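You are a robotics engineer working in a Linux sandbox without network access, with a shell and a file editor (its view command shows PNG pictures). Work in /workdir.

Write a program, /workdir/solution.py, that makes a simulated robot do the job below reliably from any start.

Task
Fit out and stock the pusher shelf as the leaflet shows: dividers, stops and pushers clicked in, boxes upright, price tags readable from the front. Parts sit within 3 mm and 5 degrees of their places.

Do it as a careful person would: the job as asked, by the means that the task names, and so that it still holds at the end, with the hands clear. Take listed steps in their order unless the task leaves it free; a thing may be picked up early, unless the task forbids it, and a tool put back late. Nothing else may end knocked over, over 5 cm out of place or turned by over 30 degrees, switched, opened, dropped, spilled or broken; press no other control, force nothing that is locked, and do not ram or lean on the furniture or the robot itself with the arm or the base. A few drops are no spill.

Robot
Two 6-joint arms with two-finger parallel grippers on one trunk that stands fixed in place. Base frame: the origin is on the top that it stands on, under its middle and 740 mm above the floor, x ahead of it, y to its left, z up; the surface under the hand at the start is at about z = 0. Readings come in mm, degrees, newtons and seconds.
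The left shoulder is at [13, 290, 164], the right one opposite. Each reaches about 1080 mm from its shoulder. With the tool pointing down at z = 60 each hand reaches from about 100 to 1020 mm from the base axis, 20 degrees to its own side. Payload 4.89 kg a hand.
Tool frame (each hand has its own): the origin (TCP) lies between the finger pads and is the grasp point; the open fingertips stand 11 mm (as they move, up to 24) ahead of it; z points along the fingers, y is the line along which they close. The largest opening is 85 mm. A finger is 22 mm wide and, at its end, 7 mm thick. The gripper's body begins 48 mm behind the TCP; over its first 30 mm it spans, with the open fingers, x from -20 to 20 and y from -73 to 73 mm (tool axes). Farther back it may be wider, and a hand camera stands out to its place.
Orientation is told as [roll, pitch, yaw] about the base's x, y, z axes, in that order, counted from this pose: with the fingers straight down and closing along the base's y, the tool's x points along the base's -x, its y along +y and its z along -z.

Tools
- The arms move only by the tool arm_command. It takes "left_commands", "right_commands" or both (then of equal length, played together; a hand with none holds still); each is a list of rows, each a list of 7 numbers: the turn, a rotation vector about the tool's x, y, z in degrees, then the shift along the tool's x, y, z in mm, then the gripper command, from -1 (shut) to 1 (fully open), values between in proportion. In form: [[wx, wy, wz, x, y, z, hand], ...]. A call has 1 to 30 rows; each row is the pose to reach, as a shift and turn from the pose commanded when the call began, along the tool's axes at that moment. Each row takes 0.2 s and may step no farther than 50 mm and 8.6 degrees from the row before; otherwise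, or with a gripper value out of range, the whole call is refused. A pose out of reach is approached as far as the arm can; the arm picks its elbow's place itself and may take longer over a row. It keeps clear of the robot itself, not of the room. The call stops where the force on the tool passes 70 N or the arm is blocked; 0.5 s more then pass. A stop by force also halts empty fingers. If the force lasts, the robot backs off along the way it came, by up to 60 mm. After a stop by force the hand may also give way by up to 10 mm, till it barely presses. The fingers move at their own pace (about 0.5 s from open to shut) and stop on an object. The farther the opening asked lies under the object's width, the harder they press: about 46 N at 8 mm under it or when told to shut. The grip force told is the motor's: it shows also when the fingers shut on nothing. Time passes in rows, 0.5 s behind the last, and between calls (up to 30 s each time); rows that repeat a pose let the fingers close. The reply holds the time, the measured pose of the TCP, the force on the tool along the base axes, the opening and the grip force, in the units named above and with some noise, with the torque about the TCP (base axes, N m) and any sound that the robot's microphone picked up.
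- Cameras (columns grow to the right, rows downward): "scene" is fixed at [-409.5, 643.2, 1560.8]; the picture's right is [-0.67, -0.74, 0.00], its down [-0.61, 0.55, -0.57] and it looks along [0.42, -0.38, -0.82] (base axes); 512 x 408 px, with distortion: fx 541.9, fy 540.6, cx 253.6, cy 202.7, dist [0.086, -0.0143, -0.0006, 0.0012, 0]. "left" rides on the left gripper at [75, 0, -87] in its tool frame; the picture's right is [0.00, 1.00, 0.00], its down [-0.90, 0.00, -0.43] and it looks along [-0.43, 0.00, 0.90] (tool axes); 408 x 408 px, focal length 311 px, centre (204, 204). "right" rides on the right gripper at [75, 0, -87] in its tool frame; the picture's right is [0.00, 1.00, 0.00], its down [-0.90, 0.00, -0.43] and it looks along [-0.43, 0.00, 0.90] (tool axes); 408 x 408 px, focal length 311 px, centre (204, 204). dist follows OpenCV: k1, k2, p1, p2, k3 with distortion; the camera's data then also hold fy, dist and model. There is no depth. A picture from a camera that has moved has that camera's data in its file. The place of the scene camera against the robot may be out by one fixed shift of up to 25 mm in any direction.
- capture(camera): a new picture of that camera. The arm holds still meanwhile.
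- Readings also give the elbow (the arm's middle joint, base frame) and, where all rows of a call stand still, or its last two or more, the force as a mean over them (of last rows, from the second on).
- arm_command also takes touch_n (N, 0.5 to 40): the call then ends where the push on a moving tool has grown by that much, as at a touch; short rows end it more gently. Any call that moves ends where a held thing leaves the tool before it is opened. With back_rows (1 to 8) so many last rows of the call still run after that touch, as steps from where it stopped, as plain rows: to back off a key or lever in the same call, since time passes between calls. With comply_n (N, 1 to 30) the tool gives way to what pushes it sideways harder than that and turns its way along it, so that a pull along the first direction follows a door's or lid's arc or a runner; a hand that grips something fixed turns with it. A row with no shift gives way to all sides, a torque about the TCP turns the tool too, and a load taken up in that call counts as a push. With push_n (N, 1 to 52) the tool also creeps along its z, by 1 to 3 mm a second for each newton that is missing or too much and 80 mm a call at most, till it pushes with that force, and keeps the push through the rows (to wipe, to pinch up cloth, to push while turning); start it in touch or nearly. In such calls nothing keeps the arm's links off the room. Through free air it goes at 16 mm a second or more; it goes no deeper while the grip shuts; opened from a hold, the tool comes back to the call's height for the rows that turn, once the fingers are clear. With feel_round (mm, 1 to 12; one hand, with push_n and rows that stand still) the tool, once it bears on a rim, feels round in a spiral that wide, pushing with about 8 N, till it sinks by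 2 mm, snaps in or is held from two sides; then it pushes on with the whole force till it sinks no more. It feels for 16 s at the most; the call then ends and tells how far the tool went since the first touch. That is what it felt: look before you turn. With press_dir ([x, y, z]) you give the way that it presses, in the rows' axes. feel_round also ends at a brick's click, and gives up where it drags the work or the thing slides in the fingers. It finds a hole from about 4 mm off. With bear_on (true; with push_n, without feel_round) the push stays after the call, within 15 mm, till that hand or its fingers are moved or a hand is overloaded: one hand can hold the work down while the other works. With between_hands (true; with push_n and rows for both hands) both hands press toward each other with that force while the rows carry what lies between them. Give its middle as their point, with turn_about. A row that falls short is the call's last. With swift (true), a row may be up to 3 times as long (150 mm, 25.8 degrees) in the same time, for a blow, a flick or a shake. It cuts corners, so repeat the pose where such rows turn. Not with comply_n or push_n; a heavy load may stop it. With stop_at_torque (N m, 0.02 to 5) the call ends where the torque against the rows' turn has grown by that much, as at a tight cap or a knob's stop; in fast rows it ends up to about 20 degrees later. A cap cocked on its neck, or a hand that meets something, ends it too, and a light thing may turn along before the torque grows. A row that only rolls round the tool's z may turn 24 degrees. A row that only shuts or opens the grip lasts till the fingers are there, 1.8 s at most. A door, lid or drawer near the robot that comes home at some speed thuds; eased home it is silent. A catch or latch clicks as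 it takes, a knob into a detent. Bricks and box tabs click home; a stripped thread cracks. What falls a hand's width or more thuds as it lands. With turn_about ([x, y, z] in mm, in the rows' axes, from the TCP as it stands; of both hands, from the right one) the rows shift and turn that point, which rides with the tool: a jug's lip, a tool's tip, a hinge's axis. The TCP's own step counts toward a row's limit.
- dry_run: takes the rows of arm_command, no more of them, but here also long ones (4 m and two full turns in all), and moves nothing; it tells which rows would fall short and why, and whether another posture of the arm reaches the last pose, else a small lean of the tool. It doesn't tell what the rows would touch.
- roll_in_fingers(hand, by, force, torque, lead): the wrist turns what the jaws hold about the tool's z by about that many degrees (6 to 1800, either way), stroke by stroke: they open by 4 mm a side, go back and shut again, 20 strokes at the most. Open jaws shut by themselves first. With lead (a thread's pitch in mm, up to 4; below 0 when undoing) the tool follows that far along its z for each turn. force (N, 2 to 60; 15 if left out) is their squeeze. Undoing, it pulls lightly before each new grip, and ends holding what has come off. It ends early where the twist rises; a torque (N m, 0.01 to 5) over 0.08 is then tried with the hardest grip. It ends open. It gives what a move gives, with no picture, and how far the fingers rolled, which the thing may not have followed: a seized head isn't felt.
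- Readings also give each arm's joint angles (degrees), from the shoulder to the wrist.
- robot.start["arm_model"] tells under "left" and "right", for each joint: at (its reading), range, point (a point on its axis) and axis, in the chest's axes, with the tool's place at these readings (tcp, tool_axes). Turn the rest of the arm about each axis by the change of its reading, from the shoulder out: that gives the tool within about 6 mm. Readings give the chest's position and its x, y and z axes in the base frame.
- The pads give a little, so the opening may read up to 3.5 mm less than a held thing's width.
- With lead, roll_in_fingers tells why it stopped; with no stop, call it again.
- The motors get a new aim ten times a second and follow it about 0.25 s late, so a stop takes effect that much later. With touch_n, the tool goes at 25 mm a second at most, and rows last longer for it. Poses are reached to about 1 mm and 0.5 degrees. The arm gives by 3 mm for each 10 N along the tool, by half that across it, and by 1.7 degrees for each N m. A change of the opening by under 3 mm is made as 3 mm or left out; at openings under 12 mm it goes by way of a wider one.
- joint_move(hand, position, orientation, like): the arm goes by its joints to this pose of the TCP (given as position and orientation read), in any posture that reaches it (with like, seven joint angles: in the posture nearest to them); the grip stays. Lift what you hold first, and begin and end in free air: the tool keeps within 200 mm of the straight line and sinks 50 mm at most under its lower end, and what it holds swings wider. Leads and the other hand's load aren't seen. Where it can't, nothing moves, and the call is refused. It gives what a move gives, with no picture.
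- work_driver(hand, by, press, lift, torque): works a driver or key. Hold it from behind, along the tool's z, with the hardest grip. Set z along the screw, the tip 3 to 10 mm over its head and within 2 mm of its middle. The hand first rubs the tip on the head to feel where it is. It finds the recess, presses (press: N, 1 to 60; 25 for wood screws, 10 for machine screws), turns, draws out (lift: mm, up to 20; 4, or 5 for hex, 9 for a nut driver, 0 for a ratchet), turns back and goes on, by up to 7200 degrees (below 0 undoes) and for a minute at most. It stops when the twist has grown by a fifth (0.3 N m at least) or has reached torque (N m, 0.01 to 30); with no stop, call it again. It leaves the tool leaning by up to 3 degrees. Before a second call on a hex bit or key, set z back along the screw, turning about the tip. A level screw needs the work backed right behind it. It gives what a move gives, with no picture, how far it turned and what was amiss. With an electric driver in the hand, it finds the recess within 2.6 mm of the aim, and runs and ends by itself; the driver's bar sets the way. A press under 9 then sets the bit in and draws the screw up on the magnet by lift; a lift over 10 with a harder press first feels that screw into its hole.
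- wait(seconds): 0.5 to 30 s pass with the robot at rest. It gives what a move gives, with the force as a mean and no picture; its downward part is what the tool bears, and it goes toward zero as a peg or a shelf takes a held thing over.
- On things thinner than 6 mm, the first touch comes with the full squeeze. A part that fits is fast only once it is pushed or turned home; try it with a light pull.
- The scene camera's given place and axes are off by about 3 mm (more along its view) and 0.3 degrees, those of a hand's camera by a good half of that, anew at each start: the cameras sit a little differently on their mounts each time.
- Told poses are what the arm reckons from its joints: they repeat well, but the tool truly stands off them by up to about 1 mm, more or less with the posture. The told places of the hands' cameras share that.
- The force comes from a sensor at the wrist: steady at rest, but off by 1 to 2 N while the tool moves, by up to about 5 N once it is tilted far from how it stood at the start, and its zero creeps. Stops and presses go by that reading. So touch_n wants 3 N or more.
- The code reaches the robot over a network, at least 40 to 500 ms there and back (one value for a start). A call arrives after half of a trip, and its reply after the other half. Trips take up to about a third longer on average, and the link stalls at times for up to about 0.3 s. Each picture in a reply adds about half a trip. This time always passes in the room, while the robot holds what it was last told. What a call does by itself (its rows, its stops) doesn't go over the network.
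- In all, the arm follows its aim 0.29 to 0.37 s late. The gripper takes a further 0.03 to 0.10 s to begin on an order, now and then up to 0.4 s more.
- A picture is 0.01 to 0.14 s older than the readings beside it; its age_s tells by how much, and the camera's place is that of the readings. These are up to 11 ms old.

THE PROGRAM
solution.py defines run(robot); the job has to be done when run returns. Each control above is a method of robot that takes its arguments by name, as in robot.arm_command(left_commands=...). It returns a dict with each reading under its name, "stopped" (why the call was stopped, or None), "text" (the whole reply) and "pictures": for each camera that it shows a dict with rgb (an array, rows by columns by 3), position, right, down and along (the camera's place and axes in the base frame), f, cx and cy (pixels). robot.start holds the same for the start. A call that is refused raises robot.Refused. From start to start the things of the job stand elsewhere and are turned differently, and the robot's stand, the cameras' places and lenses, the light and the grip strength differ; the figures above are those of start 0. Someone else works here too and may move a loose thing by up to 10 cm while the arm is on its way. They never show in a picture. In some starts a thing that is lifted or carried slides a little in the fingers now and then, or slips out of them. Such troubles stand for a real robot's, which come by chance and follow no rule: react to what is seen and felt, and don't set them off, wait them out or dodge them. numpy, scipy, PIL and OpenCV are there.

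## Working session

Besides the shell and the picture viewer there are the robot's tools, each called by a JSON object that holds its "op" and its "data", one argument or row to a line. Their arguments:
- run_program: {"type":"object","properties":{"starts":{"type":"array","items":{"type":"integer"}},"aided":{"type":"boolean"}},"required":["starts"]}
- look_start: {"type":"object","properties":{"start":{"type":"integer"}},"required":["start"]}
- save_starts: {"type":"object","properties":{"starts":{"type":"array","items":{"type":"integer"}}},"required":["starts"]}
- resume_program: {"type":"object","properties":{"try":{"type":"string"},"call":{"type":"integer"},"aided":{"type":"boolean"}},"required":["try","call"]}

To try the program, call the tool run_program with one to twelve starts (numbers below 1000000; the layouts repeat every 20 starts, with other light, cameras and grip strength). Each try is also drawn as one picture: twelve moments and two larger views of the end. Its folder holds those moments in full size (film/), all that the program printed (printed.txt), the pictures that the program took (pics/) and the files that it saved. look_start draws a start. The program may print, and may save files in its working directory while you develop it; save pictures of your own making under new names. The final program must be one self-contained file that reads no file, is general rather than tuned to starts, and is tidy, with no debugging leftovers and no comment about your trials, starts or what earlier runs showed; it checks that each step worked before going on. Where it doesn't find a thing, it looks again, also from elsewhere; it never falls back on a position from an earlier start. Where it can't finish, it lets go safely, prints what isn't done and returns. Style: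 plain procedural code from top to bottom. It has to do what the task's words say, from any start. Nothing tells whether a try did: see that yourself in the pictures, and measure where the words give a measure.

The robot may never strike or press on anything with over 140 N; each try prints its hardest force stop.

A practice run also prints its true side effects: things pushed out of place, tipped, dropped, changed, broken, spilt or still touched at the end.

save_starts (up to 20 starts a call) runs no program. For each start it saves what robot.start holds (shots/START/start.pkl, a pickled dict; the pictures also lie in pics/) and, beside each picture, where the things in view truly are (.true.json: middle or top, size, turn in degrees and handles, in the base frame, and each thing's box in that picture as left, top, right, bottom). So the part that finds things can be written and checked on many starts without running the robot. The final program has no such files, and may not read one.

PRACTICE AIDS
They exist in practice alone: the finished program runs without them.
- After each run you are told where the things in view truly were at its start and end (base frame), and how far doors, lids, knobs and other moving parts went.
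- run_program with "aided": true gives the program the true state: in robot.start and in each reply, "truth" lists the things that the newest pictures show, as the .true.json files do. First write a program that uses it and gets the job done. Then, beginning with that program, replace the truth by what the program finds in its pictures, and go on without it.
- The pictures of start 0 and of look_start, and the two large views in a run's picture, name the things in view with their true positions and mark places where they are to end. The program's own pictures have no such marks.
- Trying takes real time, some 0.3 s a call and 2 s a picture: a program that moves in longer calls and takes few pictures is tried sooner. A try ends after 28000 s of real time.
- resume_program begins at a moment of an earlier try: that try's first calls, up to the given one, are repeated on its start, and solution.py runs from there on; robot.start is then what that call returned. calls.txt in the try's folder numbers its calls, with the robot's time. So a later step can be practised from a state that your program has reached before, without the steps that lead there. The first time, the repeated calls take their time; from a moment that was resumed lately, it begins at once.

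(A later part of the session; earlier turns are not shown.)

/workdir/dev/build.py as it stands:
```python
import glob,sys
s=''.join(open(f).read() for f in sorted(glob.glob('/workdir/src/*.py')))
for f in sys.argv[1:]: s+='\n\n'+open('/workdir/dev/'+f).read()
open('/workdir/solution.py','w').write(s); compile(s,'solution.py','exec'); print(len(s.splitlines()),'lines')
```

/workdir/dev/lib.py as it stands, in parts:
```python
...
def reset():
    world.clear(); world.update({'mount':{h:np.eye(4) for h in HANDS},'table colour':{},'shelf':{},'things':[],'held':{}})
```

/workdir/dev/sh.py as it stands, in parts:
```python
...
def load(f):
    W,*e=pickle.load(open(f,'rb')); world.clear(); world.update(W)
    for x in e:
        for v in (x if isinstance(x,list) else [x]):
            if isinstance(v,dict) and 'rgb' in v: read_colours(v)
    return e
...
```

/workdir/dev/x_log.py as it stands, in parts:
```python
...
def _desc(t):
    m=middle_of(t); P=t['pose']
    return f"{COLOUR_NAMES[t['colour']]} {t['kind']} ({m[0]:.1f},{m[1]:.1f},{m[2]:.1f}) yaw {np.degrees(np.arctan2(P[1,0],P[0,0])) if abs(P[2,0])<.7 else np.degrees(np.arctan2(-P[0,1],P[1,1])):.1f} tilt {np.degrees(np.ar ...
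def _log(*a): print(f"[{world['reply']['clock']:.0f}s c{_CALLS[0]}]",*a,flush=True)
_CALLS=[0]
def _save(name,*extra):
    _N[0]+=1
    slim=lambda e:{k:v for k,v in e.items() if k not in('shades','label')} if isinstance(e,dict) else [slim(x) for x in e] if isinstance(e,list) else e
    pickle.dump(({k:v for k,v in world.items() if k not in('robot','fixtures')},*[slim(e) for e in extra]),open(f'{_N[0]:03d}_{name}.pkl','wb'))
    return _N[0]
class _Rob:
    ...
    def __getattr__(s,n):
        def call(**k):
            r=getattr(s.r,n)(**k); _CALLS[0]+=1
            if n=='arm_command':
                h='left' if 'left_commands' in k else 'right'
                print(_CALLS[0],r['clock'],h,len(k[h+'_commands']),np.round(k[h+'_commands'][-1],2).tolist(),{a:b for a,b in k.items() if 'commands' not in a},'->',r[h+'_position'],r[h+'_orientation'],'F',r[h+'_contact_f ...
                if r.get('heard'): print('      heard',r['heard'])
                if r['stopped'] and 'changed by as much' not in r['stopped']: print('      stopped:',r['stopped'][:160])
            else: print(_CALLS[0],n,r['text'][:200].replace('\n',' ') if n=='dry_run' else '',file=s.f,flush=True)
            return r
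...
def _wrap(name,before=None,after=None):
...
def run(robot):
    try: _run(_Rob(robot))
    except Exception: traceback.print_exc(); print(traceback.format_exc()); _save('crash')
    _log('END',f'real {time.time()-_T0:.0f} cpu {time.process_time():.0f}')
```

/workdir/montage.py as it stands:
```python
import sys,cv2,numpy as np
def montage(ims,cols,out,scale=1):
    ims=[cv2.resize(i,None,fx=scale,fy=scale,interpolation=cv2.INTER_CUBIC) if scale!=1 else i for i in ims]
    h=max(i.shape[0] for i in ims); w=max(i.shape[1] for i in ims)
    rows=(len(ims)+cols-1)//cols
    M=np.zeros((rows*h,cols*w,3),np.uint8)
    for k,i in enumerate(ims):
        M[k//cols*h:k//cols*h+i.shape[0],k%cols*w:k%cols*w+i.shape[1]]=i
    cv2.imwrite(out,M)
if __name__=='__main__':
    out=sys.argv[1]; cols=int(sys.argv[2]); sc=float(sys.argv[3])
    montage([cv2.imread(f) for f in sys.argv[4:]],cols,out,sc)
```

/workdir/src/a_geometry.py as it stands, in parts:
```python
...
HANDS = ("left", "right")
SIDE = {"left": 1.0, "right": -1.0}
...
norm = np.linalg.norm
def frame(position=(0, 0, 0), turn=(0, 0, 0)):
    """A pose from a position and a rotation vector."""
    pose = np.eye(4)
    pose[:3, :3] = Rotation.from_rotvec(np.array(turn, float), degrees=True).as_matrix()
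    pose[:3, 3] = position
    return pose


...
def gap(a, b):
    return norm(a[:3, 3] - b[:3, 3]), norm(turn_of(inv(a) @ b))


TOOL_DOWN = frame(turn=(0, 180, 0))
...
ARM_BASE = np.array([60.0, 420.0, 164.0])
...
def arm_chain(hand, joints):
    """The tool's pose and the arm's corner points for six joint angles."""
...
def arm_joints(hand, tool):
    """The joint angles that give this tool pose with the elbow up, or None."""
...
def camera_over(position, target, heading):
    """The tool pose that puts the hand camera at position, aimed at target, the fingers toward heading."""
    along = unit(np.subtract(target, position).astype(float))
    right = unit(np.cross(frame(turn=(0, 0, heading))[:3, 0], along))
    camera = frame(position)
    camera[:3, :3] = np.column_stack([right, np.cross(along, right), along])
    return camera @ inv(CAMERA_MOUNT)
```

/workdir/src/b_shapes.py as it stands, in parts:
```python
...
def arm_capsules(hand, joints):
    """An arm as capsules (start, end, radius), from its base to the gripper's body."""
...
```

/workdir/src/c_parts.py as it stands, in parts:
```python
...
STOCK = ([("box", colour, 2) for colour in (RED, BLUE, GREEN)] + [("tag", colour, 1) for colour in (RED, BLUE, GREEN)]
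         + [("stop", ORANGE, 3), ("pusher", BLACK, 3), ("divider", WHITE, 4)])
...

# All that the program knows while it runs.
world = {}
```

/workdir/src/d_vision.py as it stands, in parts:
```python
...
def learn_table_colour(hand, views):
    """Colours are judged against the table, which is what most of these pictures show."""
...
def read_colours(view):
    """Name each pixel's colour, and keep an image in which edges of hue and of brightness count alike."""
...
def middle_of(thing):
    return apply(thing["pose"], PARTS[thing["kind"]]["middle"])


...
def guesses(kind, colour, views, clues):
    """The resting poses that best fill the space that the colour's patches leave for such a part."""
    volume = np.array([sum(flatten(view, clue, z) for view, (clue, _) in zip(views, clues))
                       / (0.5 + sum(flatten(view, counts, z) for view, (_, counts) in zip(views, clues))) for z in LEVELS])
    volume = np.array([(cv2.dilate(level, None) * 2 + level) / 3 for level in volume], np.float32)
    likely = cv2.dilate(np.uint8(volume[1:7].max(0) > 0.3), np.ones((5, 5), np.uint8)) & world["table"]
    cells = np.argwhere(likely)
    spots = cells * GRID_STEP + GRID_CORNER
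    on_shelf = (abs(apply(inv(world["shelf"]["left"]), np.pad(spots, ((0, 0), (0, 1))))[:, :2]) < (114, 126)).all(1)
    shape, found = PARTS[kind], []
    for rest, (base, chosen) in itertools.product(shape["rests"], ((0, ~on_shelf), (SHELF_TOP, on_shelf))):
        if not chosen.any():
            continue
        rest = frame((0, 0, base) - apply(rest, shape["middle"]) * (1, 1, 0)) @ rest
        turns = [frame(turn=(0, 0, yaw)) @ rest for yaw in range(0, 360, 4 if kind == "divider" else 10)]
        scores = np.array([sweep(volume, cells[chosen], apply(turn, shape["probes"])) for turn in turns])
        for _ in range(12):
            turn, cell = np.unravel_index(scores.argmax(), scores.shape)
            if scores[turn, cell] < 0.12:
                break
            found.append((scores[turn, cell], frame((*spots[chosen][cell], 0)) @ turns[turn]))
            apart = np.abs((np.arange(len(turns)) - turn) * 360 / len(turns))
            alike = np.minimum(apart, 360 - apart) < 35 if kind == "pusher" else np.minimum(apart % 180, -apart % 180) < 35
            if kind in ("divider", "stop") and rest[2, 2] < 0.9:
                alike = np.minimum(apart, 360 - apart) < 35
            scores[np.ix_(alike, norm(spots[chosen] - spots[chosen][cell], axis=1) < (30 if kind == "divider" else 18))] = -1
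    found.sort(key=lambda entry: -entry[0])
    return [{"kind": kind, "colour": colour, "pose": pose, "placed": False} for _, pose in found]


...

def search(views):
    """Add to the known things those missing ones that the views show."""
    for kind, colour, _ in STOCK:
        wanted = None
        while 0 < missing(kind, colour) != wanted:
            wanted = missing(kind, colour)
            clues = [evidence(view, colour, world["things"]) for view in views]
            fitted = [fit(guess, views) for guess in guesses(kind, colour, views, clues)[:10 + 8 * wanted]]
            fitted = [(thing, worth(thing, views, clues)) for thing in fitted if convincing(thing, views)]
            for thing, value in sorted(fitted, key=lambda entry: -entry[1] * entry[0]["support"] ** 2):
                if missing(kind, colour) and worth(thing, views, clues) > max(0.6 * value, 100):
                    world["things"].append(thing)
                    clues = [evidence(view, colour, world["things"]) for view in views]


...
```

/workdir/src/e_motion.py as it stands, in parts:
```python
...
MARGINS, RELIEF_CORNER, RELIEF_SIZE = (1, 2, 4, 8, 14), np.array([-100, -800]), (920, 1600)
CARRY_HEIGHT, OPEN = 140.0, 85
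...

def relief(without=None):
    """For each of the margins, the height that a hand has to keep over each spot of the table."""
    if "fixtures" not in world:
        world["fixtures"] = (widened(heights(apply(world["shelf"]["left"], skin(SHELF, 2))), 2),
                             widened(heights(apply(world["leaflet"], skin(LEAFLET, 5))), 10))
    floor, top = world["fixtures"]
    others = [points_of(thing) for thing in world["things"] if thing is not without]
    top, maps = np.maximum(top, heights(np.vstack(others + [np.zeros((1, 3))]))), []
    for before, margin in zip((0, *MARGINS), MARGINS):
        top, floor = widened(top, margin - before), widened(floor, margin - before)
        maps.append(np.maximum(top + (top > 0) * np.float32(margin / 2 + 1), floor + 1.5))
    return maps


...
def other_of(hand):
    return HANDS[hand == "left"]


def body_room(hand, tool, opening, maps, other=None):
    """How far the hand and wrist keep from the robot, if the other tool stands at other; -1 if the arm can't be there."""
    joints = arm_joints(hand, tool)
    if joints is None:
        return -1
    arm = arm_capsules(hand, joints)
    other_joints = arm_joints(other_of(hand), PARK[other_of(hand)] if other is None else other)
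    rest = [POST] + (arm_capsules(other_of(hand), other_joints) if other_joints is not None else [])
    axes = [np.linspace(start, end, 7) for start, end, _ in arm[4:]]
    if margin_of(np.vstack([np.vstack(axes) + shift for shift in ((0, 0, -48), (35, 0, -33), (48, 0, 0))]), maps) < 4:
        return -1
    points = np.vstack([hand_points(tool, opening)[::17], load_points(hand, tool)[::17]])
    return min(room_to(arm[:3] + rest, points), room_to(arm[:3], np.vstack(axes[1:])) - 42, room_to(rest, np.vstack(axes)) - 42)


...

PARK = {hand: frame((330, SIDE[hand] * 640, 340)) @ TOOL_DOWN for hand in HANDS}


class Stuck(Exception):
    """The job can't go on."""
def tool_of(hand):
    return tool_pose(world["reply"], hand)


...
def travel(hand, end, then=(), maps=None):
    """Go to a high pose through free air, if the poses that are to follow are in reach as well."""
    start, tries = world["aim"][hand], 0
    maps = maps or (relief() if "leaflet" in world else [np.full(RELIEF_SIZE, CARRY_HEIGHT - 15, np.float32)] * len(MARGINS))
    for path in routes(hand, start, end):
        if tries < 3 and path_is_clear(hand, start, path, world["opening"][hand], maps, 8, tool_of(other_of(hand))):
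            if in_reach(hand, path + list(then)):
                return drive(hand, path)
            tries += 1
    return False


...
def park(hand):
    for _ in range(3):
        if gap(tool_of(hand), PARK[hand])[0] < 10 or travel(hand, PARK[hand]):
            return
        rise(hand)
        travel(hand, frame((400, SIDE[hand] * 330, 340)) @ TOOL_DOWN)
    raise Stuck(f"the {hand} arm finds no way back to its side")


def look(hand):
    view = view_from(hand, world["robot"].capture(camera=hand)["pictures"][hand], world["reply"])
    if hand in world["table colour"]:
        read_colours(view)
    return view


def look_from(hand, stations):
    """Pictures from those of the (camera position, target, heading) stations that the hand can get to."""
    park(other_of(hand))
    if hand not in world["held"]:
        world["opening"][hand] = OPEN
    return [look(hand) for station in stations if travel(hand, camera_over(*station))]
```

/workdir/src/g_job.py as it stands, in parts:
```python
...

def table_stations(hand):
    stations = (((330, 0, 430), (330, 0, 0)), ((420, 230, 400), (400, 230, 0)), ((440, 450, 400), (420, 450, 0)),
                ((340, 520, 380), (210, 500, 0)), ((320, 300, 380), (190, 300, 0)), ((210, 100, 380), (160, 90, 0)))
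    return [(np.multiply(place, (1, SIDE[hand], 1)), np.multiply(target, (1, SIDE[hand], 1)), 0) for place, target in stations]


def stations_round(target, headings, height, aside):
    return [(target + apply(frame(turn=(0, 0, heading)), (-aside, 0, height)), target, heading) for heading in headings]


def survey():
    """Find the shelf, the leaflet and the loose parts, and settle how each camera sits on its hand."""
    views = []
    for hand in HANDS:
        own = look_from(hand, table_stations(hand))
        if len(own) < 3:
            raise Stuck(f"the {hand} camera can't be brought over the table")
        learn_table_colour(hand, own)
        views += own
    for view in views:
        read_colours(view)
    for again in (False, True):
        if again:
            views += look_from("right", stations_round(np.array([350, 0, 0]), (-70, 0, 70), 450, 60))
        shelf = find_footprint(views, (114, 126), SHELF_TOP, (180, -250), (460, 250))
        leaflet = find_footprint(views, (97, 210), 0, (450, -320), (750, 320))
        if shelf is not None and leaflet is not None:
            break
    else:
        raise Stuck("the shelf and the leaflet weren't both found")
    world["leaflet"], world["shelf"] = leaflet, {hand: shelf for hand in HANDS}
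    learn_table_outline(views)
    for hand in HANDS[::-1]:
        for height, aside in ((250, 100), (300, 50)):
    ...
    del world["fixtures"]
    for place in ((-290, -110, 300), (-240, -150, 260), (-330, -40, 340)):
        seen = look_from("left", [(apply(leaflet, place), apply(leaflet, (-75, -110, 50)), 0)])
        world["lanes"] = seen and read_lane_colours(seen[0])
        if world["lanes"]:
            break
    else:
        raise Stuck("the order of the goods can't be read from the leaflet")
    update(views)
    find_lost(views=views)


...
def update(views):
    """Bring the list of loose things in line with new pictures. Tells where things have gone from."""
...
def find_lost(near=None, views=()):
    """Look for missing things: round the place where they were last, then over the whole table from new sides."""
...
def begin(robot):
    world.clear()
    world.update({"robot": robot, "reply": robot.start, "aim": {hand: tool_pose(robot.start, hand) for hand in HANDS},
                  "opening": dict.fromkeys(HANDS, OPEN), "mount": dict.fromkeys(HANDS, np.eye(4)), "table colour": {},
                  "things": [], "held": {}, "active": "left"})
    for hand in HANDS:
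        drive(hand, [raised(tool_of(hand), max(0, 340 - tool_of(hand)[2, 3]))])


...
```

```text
truly, at the start (base frame, mm): mini zip bag box middle [306.0, -396.0, 45.0], turned 42.0 degrees; mini zip bag box middle [380.0, -385.0, 45.0], turned -97.0 degrees; ice cube bag box middle [309.0, -502.0, 45.0], turned 6.0 degrees; ice cube bag box middle [394.0, -528.0, 45.0], turned -76.0 degrees; blue price tag middle [258.0, -290.0, 8.0], turned -84.0 degrees; bag clip box middle [321.0, -319.0, 45.0], turned -102.0 degrees; bag clip box middle [394.0, -296.0, 45.0], turned -78.0 degrees; green price tag middle [186.0, -429.0, 8.0], turned -74.0 degrees; shelf divider middle [140.0, 146.0, 5.0], turned -149.0 degrees; shelf divider middle [241.0, 168.0, 27.0], turned -6.0 degrees; shelf divider middle [303.0, 169.0, 27.0], turned 6.0 degrees; shelf divider middle [494.0, 113.0, 27.0], turned -39.0 degrees; front stop middle [157.0, 277.0, 6.0], turned -127.0 degrees; lane pusher middle [229.0, 287.0, 33.0], turned -90.0 degrees; front stop middle [306.0, 367.0, 18.0], turned -18.0 degrees; lane pusher middle [300.0, 293.0, 33.0], turned -89.0 degrees
truly, at the end (base frame, mm): mini zip bag box middle [306.0, -396.0, 45.0], turned 42.0 degrees; mini zip bag box middle [380.0, -385.0, 45.0], turned -97.0 degrees; ice cube bag box middle [309.0, -502.0, 45.0], turned 6.0 degrees; ice cube bag box middle [394.0, -528.0, 45.0], turned -76.0 degrees; bag clip box middle [321.0, -319.0, 45.0], turned -102.0 degrees; bag clip box middle [394.0, -296.0, 45.0], turned -78.0 degrees; green price tag middle [186.0, -429.0, 8.0], turned -74.0 degrees; shelf divider middle [140.0, 146.0, 5.0], turned -149.0 degrees; shelf divider middle [241.0, 168.0, 27.0], turned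 -6.0 degrees; shelf divider middle [303.0, 169.0, 27.0], turned 6.0 degrees; shelf divider middle [494.0, 113.0, 27.0], turned -39.0 degrees; front stop middle [157.0, 277.0, 6.0], turned -127.0 degrees; lane pusher middle [229.0, 287.0, 33.0], turned -90.0 degrees; front stop middle [306.0, 367.0, 18.0], turned -18.0 degrees; lane pusher middle [300.0, 293.0, 33.0], turned -89.0 degrees; front stop middle [448.0, 370.0, 18.0], turned -29.0 degrees
[137s c0] survey 19 [4, 7, 6] [323.4 -98.6  28. ] [324.8 -97.7  27.4]
red box (381.8,-385.1,45.0) yaw -7.2 tilt 0 n325 s0.96
red box (306.7,-396.1,45.0) yaw -47.8 tilt 0 n340 s0.93
blue box (309.7,-502.4,45.0) yaw -84.4 tilt 0 n216 s0.92
blue box (394.8,-528.5,45.0) yaw 13.0 tilt 0 n177 s0.85
green box (322.3,-319.3,45.0) yaw -11.9 tilt 0 n257 s0.90
green box (395.0,-296.7,45.0) yaw -169.5 tilt 0 n289 s0.84
red tag (160.4,-349.3,8.0) yaw -23.1 tilt 0 n200 s0.99
blue tag (258.8,-290.4,8.0) yaw 6.5 tilt 0 n295 s0.86
green tag (186.9,-429.9,8.0) yaw 15.9 tilt 0 n225 s0.93
orange stop (158.5,276.4,5.6) yaw 142.4 tilt 101 n280 s0.87
orange stop (306.7,365.9,18.0) yaw -108.5 tilt 0 n194 s0.98
orange stop (449.2,368.5,18.0) yaw -119.9 tilt 0 n104 s0.94
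black pusher (229.8,286.3,33.0) yaw -0.3 tilt 0 n453 s0.96
black pusher (301.0,292.1,33.0) yaw 0.7 tilt 0 n349 s1.00
black pusher (398.9,268.4,33.0) yaw 16.9 tilt 0 n327 s0.89
white divider (140.8,145.8,5.2) yaw 121.4 tilt 98 n685 s0.89
white divider (242.1,167.9,27.0) yaw 83.8 tilt 0 n728 s0.89
white divider (303.9,168.1,27.0) yaw -84.1 tilt 0 n580 s0.90
white divider (494.7,111.3,27.0) yaw 51.1 tilt 0 n506 s0.94
------------------------------------------------------------------------------------------------------------------------------------------------------------------------------------------------------------------------------------------------------------------------------------------------------------------------------------------------------------------------------------------------------------------------------------------------------------------------------------------------------------------------------------------------------------------------------------------------------------------------------------------------------------------------------------------------------------------------------------------------------------------------------------------------------------------------------------------------------------------------------------------------------------------------------------
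[137s c0] END 19 real 255 cpu 23

start 29: the program ran to its end; ended at 104 s after 77 calls; force stops 0; side effects: none; picture: runs/012_start29/film.png
truly, at the start (base frame, mm): mini zip bag box middle [426.0, -131.0, 45.0], turned -100.0 degrees; mini zip bag box middle [465.0, -254.0, 45.0], turned -100.0 degrees; red price tag middle [299.0, -259.0, 8.0], turned -55.0 degrees; ice cube bag box middle [375.0, -257.0, 45.0], turned -107.0 degrees; ice cube bag box middle [451.0, -356.0, 45.0], turned -63.0 degrees; blue price tag middle [146.0, -106.0, 8.0], turned -72.0 degrees; bag clip box middle [277.0, -149.0, 45.0], turned -98.0 degrees; bag clip box middle [494.0, -127.0, 45.0], turned -120.0 degrees; green price tag middle [130.0, -265.0, 8.0], turned -149.0 degrees; shelf divider middle [101.0, 248.0, 27.0], turned 1.0 degrees; shelf divider middle [248.0, 310.0, 27.0], turned 16.0 degrees; shelf divider middle [328.0, 312.0, 27.0], turned -11.0 degrees; shelf divider middle [480.0, 204.0, 27.0], turned 2.0 degrees; front stop middle [226.0, 539.0, 6.0], turned -148.0 degrees; lane pusher middle [204.0, 361.0, 33.0], turned -177.0 degrees; front stop middle [251.0, 446.0, 18.0], turned -14.0 degrees
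truly, at the end (base frame, mm): mini zip bag box middle [426.0, -131.0, 45.0], turned -100.0 degrees; mini zip bag box middle [465.0, -254.0, 45.0], turned -100.0 degrees; red price tag middle [299.0, -259.0, 8.0], turned -55.0 degrees; ice cube bag box middle [375.0, -257.0, 45.0], turned -107.0 degrees; ice cube bag box middle [451.0, -356.0, 45.0], turned -63.0 degrees; blue price tag middle [146.0, -106.0, 8.0], turned -72.0 degrees; bag clip box middle [277.0, -149.0, 45.0], turned -98.0 degrees; bag clip box middle [494.0, -127.0, 45.0], turned -120.0 degrees; green price tag middle [130.0, -265.0, 8.0], turned -149.0 degrees; shelf divider middle [101.0, 248.0, 27.0], turned 1.0 degrees; shelf divider middle [248.0, 310.0, 27.0], turned 16.0 degrees; shelf divider middle [328.0, 312.0, 27.0], turned -11.0 degrees; shelf divider middle [480.0, 204.0, 27.0], turned 2.0 degrees; front stop middle [226.0, 539.0, 6.0], turned -148.0 degrees; lane pusher middle [204.0, 361.0, 33.0], turned -177.0 degrees; front stop middle [251.0, 446.0, 18.0], turned -14.0 degrees
[104s c0] survey 19 [4, 7, 6] [323.1  52.1  27.9] [322.6  51.5  27.9]
red box (425.6,-132.2,45.0) yaw 170.0 tilt 0 n343 s0.95
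red box (465.0,-254.9,45.0) yaw 170.4 tilt 0 n181 s0.98
blue box (374.8,-258.4,45.0) yaw -17.3 tilt 0 n334 s0.82
blue box (449.9,-356.6,45.0) yaw -153.9 tilt 0 n165 s0.88
green box (276.7,-149.6,45.0) yaw -8.7 tilt 0 n489 s0.84
green box (493.9,-127.3,45.0) yaw 150.3 tilt 0 n213 s0.96
red tag (298.1,-259.6,8.0) yaw 35.3 tilt 0 n299 s1.00
blue tag (145.4,-106.3,8.0) yaw 18.7 tilt 0 n391 s0.97
green tag (129.7,-265.6,8.0) yaw -58.9 tilt 0 n274 s0.99
orange stop (225.4,539.0,5.6) yaw 121.9 tilt 101 n166 s0.99
orange stop (250.4,445.6,18.0) yaw 75.9 tilt 0 n170 s0.96
orange stop (466.0,501.9,18.0) yaw 106.4 tilt 0 n62 s0.98
black pusher (314.9,444.6,33.0) yaw 5.1 tilt 0 n283 s0.97
black pusher (204.0,360.6,33.0) yaw -87.1 tilt 0 n249 s0.94
black pusher (409.2,297.7,33.0) yaw -30.0 tilt 0 n212 s0.98
white divider (247.9,309.5,27.0) yaw -73.6 tilt 0 n586 s0.87
white divider (100.0,247.6,27.0) yaw -88.5 tilt 0 n373 s0.80
white divider (327.9,312.0,27.0) yaw -100.5 tilt 0 n453 s0.91
white divider (480.3,204.6,27.0) yaw 92.2 tilt 0 n294 s0.84
------------------------------------------------------------------------------------------------------------------------------------------------------------------------------------------------------------------------------------------------------------------------------------------------------------------------------------------------------------------------------------------------------------------------------------------------------------------------------------------------------------------------------------------------------------------------------------------------------------------------------------------------------------------------------------------------------------------------------------------------------------------------------------------------------------------------------------------------------------------------------------------------------------------------------------
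[104s c0] END 19 real 219 cpu 23
```

```bash
cd /workdir && cat runs/012_start22/calls.txt; ls runs/012_start22/film; python3 - <<'E'
import cv2,glob
from montage import montage
f=sorted(glob.glob('runs/012_start22/film/*'))
ims=[cv2.imread(x) for x in f]; print([i.shape for i in ims])
montage([ims[k] for k in(0,len(ims)//3,len(ims)//2,2*len(ims)//3,len(ims)-2,len(ims)-1)],3,'view/a.png',1)
E
```

```text
1 0.9 s arm_command
2 2.0 s arm_command
3 2.3 s dry_run
4 6.0 s arm_command
00_0s.png
01_0s.png
02_0s.png
03_6s.png
04_6s.png
05_6s.png
06_6s.png
07_6s.png
08_6s.png
09_6s.png
10_6s.png
11_6s.png
[(400, 640, 3), (400, 640, 3), (400, 640, 3), (400, 640, 3), (400, 640, 3), (400, 640, 3), (400, 640, 3), (400, 640, 3), (400, 640, 3), (400, 640, 3), (400, 640, 3), (400, 640, 3)]
```

View /workdir/view/a.png

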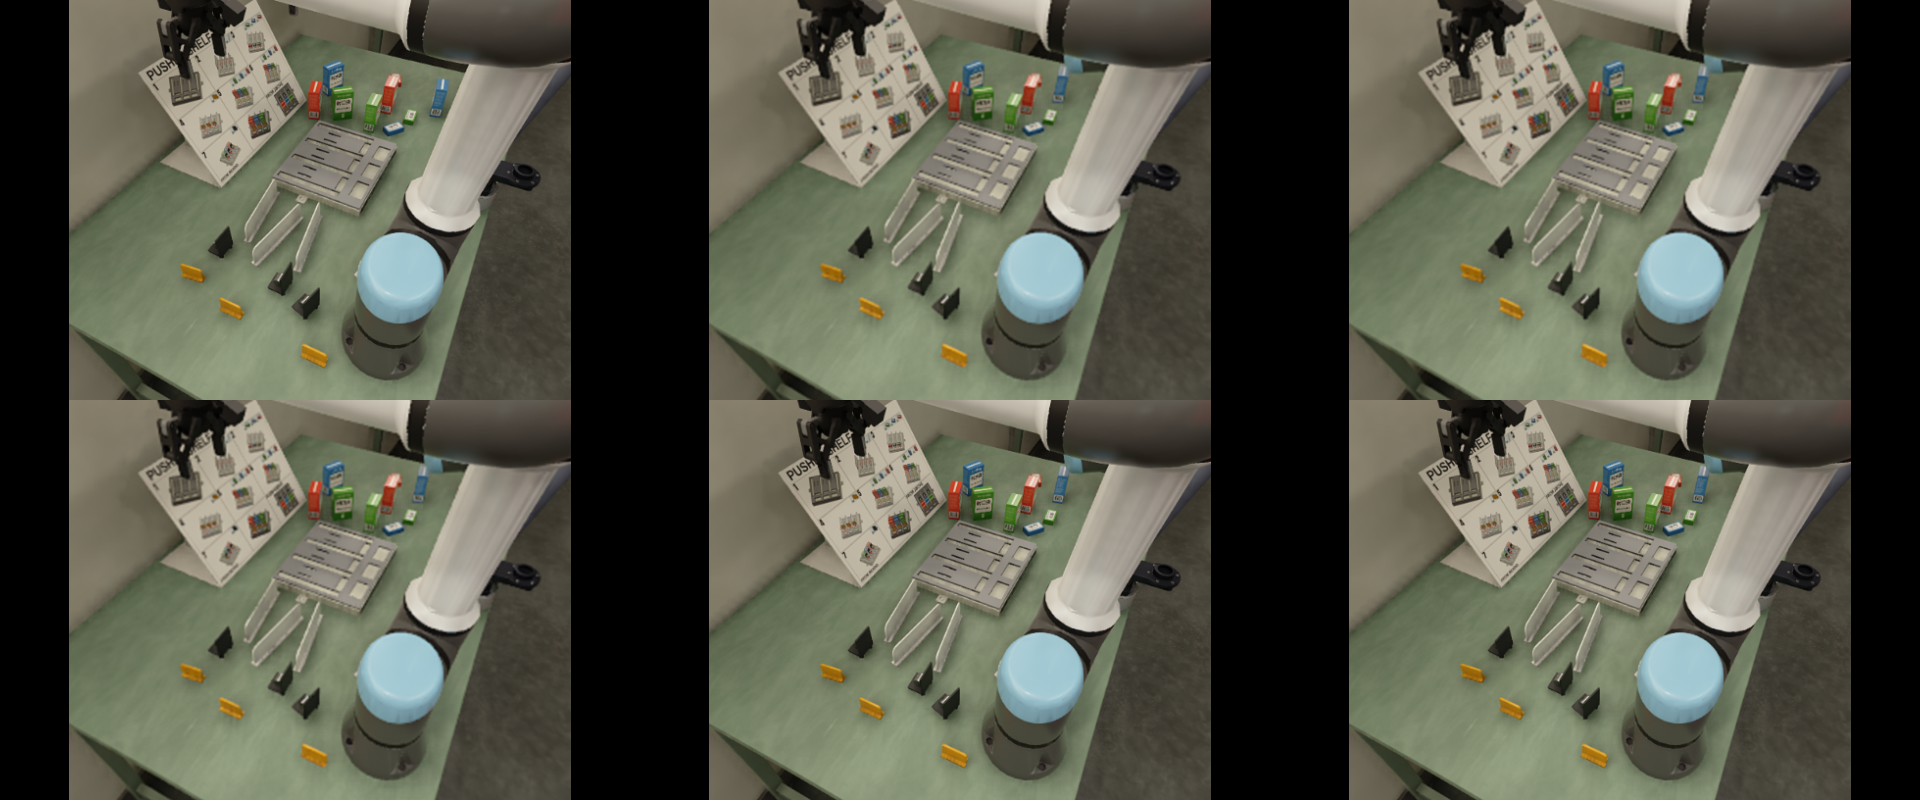

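```bash
cd /workdir && python3 - <<'E'
import pickle,glob,json,numpy as np
for s in range(20):
    try: S=pickle.load(open(f'shots/{s}/start.pkl','rb'))
    except Exception as e: print(s,e); continue
    T={}
    for f in glob.glob(f'shots/{s}/pics/*.true.json'):
        for t in json.load(open(f))['things']: T[tuple(np.round(t['centre'][:2]))]=t
    near=[]
    for t in T.values():
        c=np.array(t['centre']); d=np.array([c[0]-60,420-abs(c[1])]); r=np.hypot(*d)
        if r<(250 if 'box' in t['name'] else 150): near.append(f"{t['name'].split()[-1]}{'L' if c[1]>0 else 'R'} r{r:.0f} a{np.degrees(np.arctan2(d[1],d[0])):.0f}")
    print(s,np.round(S['left_position']),S['left_joint angles'][0],np.round(S['right_position']),S['right_joint angles'][0],S['chest position'][2],near)
E
grep -n "stopped\|left_position\|right_position" runs/012_start22/printed.txt | head
```

```text
0 [552.  97. 271.] 20.1 [ 484. -357.  327.] -9.7 164.0 ['boxR r244 a25']
1 [553.  90. 276.] 20.7 [ 478. -447.  320.] -22.4 163.9 ['tagR r150 a5', 'pusherL r140 a64']
2 [429. 796. 253.] -60.3 [ 675. -323.  267.] -3.4 164.0 ['boxR r163 a49']
3 [446. 516. 273.] -33.6 [ 545. -515.  324.] -26.8 164.0 []
4 [442. 798. 281.] -59.1 [ 661. -283.  273.] 0.3 164.1 ['stopL r121 a-29', 'pusherL r135 a-0']
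5 [540. 151. 248.] 15.3 [ 537. -381.  314.] -11.5 164.0 ['tagR r124 a16', 'boxR r226 a-3']
6 [513. 226. 274.] 7.4 [ 653. -282.  272.] 0.4 164.0 ['tagR r125 a38', 'pusherL r120 a13']
7 [474. -27. 247.] 34.6 [ 331. -767.  326.] -69.8 164.1 ['boxR r234 a9', 'boxR r247 a28']
8 [388. -25. 328.] 39.6 [ 315. -776.  325.] -72.3 164.0 ['boxR r247 a6', 'tagR r122 a36', 'tagR r126 a-4']
9 [572. 278. 308.] 0.9 [ 653. -282.  272.] 0.4 164.1 []
10 [558.  56. 316.] 23.6 [ 653. -282.  272.] 0.4 164.0 ['tagR r129 a-19']
11 [541. 151. 247.] 15.2 [ 609. -358.  293.] -7.6 164.0 ['boxR r239 a11']
12 [594. 127. 294.] 16.0 [ 504. -348.  268.] -8.1 163.9 ['boxR r227 a-10']
13 [417. 818. 298.] -62.7 [ 529. -187.  278.] 11.6 164.0 []
14 [561.   8. 321.] 27.5 [ 653. -282.  272.] 0.4 164.0 ['stopL r123 a34']
15 [438. 509. 344.] -33.4 [ 660. -465.  301.] -17.2 164.0 ['tagR r124 a-2', 'tagR r136 a55']
16 [535. 170. 305.] 13.3 [ 653. -282.  272.] 0.4 163.9 ['stopL r120 a-49']
17 [550. 111. 308.] 18.8 [ 579. -397.  326.] -12.5 164.0 ['tagR r148 a-7', 'boxR r250 a-10']
18 [561.  12. 353.] 27.2 [ 630. -500.  302.] -21.5 163.9 []
19 [612. 554. 352.] -27.2 [ 454. -465.  332.] -26.4 163.9 ['boxR r243 a21', 'boxR r226 a-9', 'pusherL r126 a75']
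```

```bash
cd /workdir && python3 - <<'E'
p='src/e_motion.py'; s=open(p).read()
s=s.replace('''def relief(without=None):
    """For each of the margins, the height that a hand has to keep over each spot of the table."""
    if "fixtures" not in world:
''','''def relief(without=None):
    """For each of the margins, the height that a hand has to keep over each spot of the table."""
    if world["leaflet"] is NOWHERE:
        return [np.full(RELIEF_SIZE, CARRY_HEIGHT - 15, np.float32)] * len(MARGINS)
    if "fixtures" not in world:
''')
s=s.replace('''def body_room(hand''','''def under_shoulder(hand, pans):
    """The things that the shoulder's low housing would meet at these angles of the arm's first joint."""
    angles = np.radians(pans)
    ways = np.column_stack([-np.sin(angles), -SIDE[hand] * np.cos(angles)])
    housing = ARM_BASE[:2] * (1, SIDE[hand]) + np.vstack([ways * 110, ways * 160])
    tall = [thing for thing in world["things"] if thing["kind"] == "box" and thing["pose"][2, 2] ** 2 > 0.5]
    return [thing for thing in tall if norm(housing - middle_of(thing)[:2], axis=1).min() < 60]


def park_pose(hand):
    """An idle arm is swung out to its side, as far as its shoulder has room."""
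    pan = next((pan for pan in (-60, -40, -15, 0) if not under_shoulder(hand, np.arange(pan, 15, 8))), 15)
    return arm_chain(hand, (pan, -20, 112, 92, 90, pan))[-1]


def body_room(hand''')
s=s.replace('''    if joints is None:
        return -1
    arm = arm_capsules(hand, joints)
    other_joints = arm_joints(other_of(hand), PARK[other_of(hand)] if other is None else other)''','''    if joints is None or under_shoulder(hand, joints[:1]):
        return -1
    arm = arm_capsules(hand, joints)
    other_joints = arm_joints(other_of(hand), park_pose(other_of(hand)) if other is None else other)''')
s=s.replace('''PARK = {hand: frame((330, SIDE[hand] * 640, 340)) @ TOOL_DOWN for hand in HANDS}


''','')
s=s.replace('''    start, tries = world["aim"][hand], 0
    maps = maps or (relief() if "leaflet" in world else [np.full(RELIEF_SIZE, CARRY_HEIGHT - 15, np.float32)] * len(MARGINS))
''','''    start, maps, tries = world["aim"][hand], maps or relief(), 0
''')
s=s.replace("if gap(tool_of(hand), PARK[hand])[0] < 10 or travel(hand, PARK[hand]):","if gap(tool_of(hand), park_pose(hand))[0] < 10 or travel(hand, park_pose(hand)):")
open(p,'w').write(s)

p='src/c_parts.py'; s=open(p).read()
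s=s.replace('''# All that the program knows while it runs.
''','''# All that the program knows while it runs. What it hasn't found yet stands nowhere.
NOWHERE = frame((5000, 0, 0))
''')
open(p,'w').write(s)

p='src/d_vision.py'; s=open(p).read()
s=s.replace('''def search(views):
    """Add to the known things those missing ones that the views show."""
    for kind, colour, _ in STOCK:''','''def search(views, stock=STOCK):
    """Add to the known things those missing ones that the views show."""
    for kind, colour, _ in stock:''')
s=s.replace('''np.ones((5, 5), np.uint8)) & world["table"]''','''np.ones((5, 5), np.uint8)) & world.get("table", 1)''')
open(p,'w').write(s)

p='src/g_job.py'; s=open(p).read()
old=s[s.index("def table_stations"):s.index("def stations_round")]
new='''def table_stations(hand):
    stations = (((320, 300, 380), (190, 300, 0)), ((210, 100, 380), (160, 90, 0)), ((330, 0, 430), (330, 0, 0)),
                ((420, 230, 400), (400, 230, 0)), ((440, 450, 400), (420, 450, 0)), ((340, 520, 380), (210, 500, 0)))
    return [(np.multiply(place, (1, SIDE[hand], 1)), np.multiply(target, (1, SIDE[hand], 1)), 0) for place, target in stations]


'''
s=s.replace(old,new)
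old=s[s.index('''    views = []
    for hand in HANDS:
        own = look_from'''):s.index("    for again in (False, True):")]
new='''    views = []
    for hand in HANDS:
        if not travel(hand, camera_over(*table_stations(hand)[0])):
            raise Stuck(f"the {hand} camera can't be brought over the table")
        views.append(look(hand))
        learn_table_colour(hand, views[-1:])
        read_colours(views[-1])
        search(views[-1:], [entry for entry in STOCK if entry[0] == "box"])
    for hand in HANDS:
        views += look_from(hand, table_stations(hand)[1:])
        learn_table_colour(hand, [view for view in views if view["hand"] == hand])
    for view in views:
        read_colours(view)
'''
s=s.replace(old,new)
s=s.replace('''    update(views)
    find_lost(views=views)''','''    world["things"] = []
    update(views)
    find_lost(views=views)''')
s=s.replace('''"things": [], "held": {}, "active": "left"})''','''"shelf": dict.fromkeys(HANDS, NOWHERE), "leaflet": NOWHERE, "things": [], "held": {}, "active": "left"})''')
open(p,'w').write(s)

p='dev/x_log.py'; s=open(p).read()
s=s.replace("def _log(*a): print(f\"[{world['reply']['clock']:.0f}s c{_CALLS[0]}]\",*a,flush=True)","_LOG=open('log.txt','w')\ndef _log(*a): print(f\"[{world['reply']['clock']:.0f}s c{_CALLS[0]}]\",*a,flush=True,file=_LOG)")
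s=s.replace("print('      heard',r['heard'])","print('      heard',r['heard'],file=_LOG)").replace("print('      stopped:',r['stopped'][:160])","print('      stopped:',r['stopped'][:160],file=_LOG)")
s=s.replace("except Exception: traceback.print_exc(); print(traceback.format_exc()); _save('crash')","except Exception: print(traceback.format_exc()[-400:]); _log(traceback.format_exc()); _save('crash')")
open(p,'w').write(s)
E
cat > dev/x_survey.py <<'E'
_views=[]
_wrap('look',after=lambda r,h:_views.append(r))
_wrap('search',after=lambda r,v,*a:a and _log('first search',[_desc(t) for t in world['things']]))
def run(robot):
    begin(_Rob(robot))
    try: survey()
    except Exception: print(traceback.format_exc()[-400:])
    _save('views',_views)
    for t in world['things']: _log(_desc(t))
    print(len(world['things']),len(_views),f'real {time.time()-_T0:.0f} cpu {time.process_time():.0f}')
E
cat > /tmp/t.py <<'E'
exec(open('/workdir/dev/lib.py').read())
reset()
for h in HANDS:
    print(arm_joints(h,frame((330,SIDE[h]*640,340))@TOOL_DOWN).round(), park_pose(h).round(2))
    for st in table_stations(h): print(arm_joints(h,camera_over(*st)).round())
E
python3 /tmp/t.py; python3 dev/build.py x_log.py x_survey.py
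```

```text
[-62. -24. 109.  86.  90. -62.] [[ -1.     0.     0.   349.25]
 [ -0.     1.    -0.   652.99]
 [ -0.    -0.    -1.   307.69]
 [  0.     0.     0.     1.  ]]
[ -2.  -5. 107.  57.  91.  -1.]
[ 29.  -8. 108.  71.  74.  24.]
[33. 11. 80. 69. 77. 30.]
[ 6.  5. 90. 68. 87.  6.]
[-18.   3.  93.  69.  99. -16.]
[-30.  -3. 106.  61. 109. -24.]
[-62. -24. 109.  86.  90. -62.] [[  -1.     -0.      0.    349.25]
 [   0.      1.      0.   -652.99]
 [  -0.      0.     -1.    307.69]
 [   0.      0.      0.      1.  ]]
[ -2.  -5. 107.  57.  91.  -1.]
[ 29.  -8. 108.  71.  74.  24.]
[33. 11. 80. 69. 77. 30.]
[ 6.  5. 90. 68. 87.  6.]
[-18.   3.  93.  69.  99. -16.]
[-30.  -3. 106.  61. 109. -24.]
1562 lines
```

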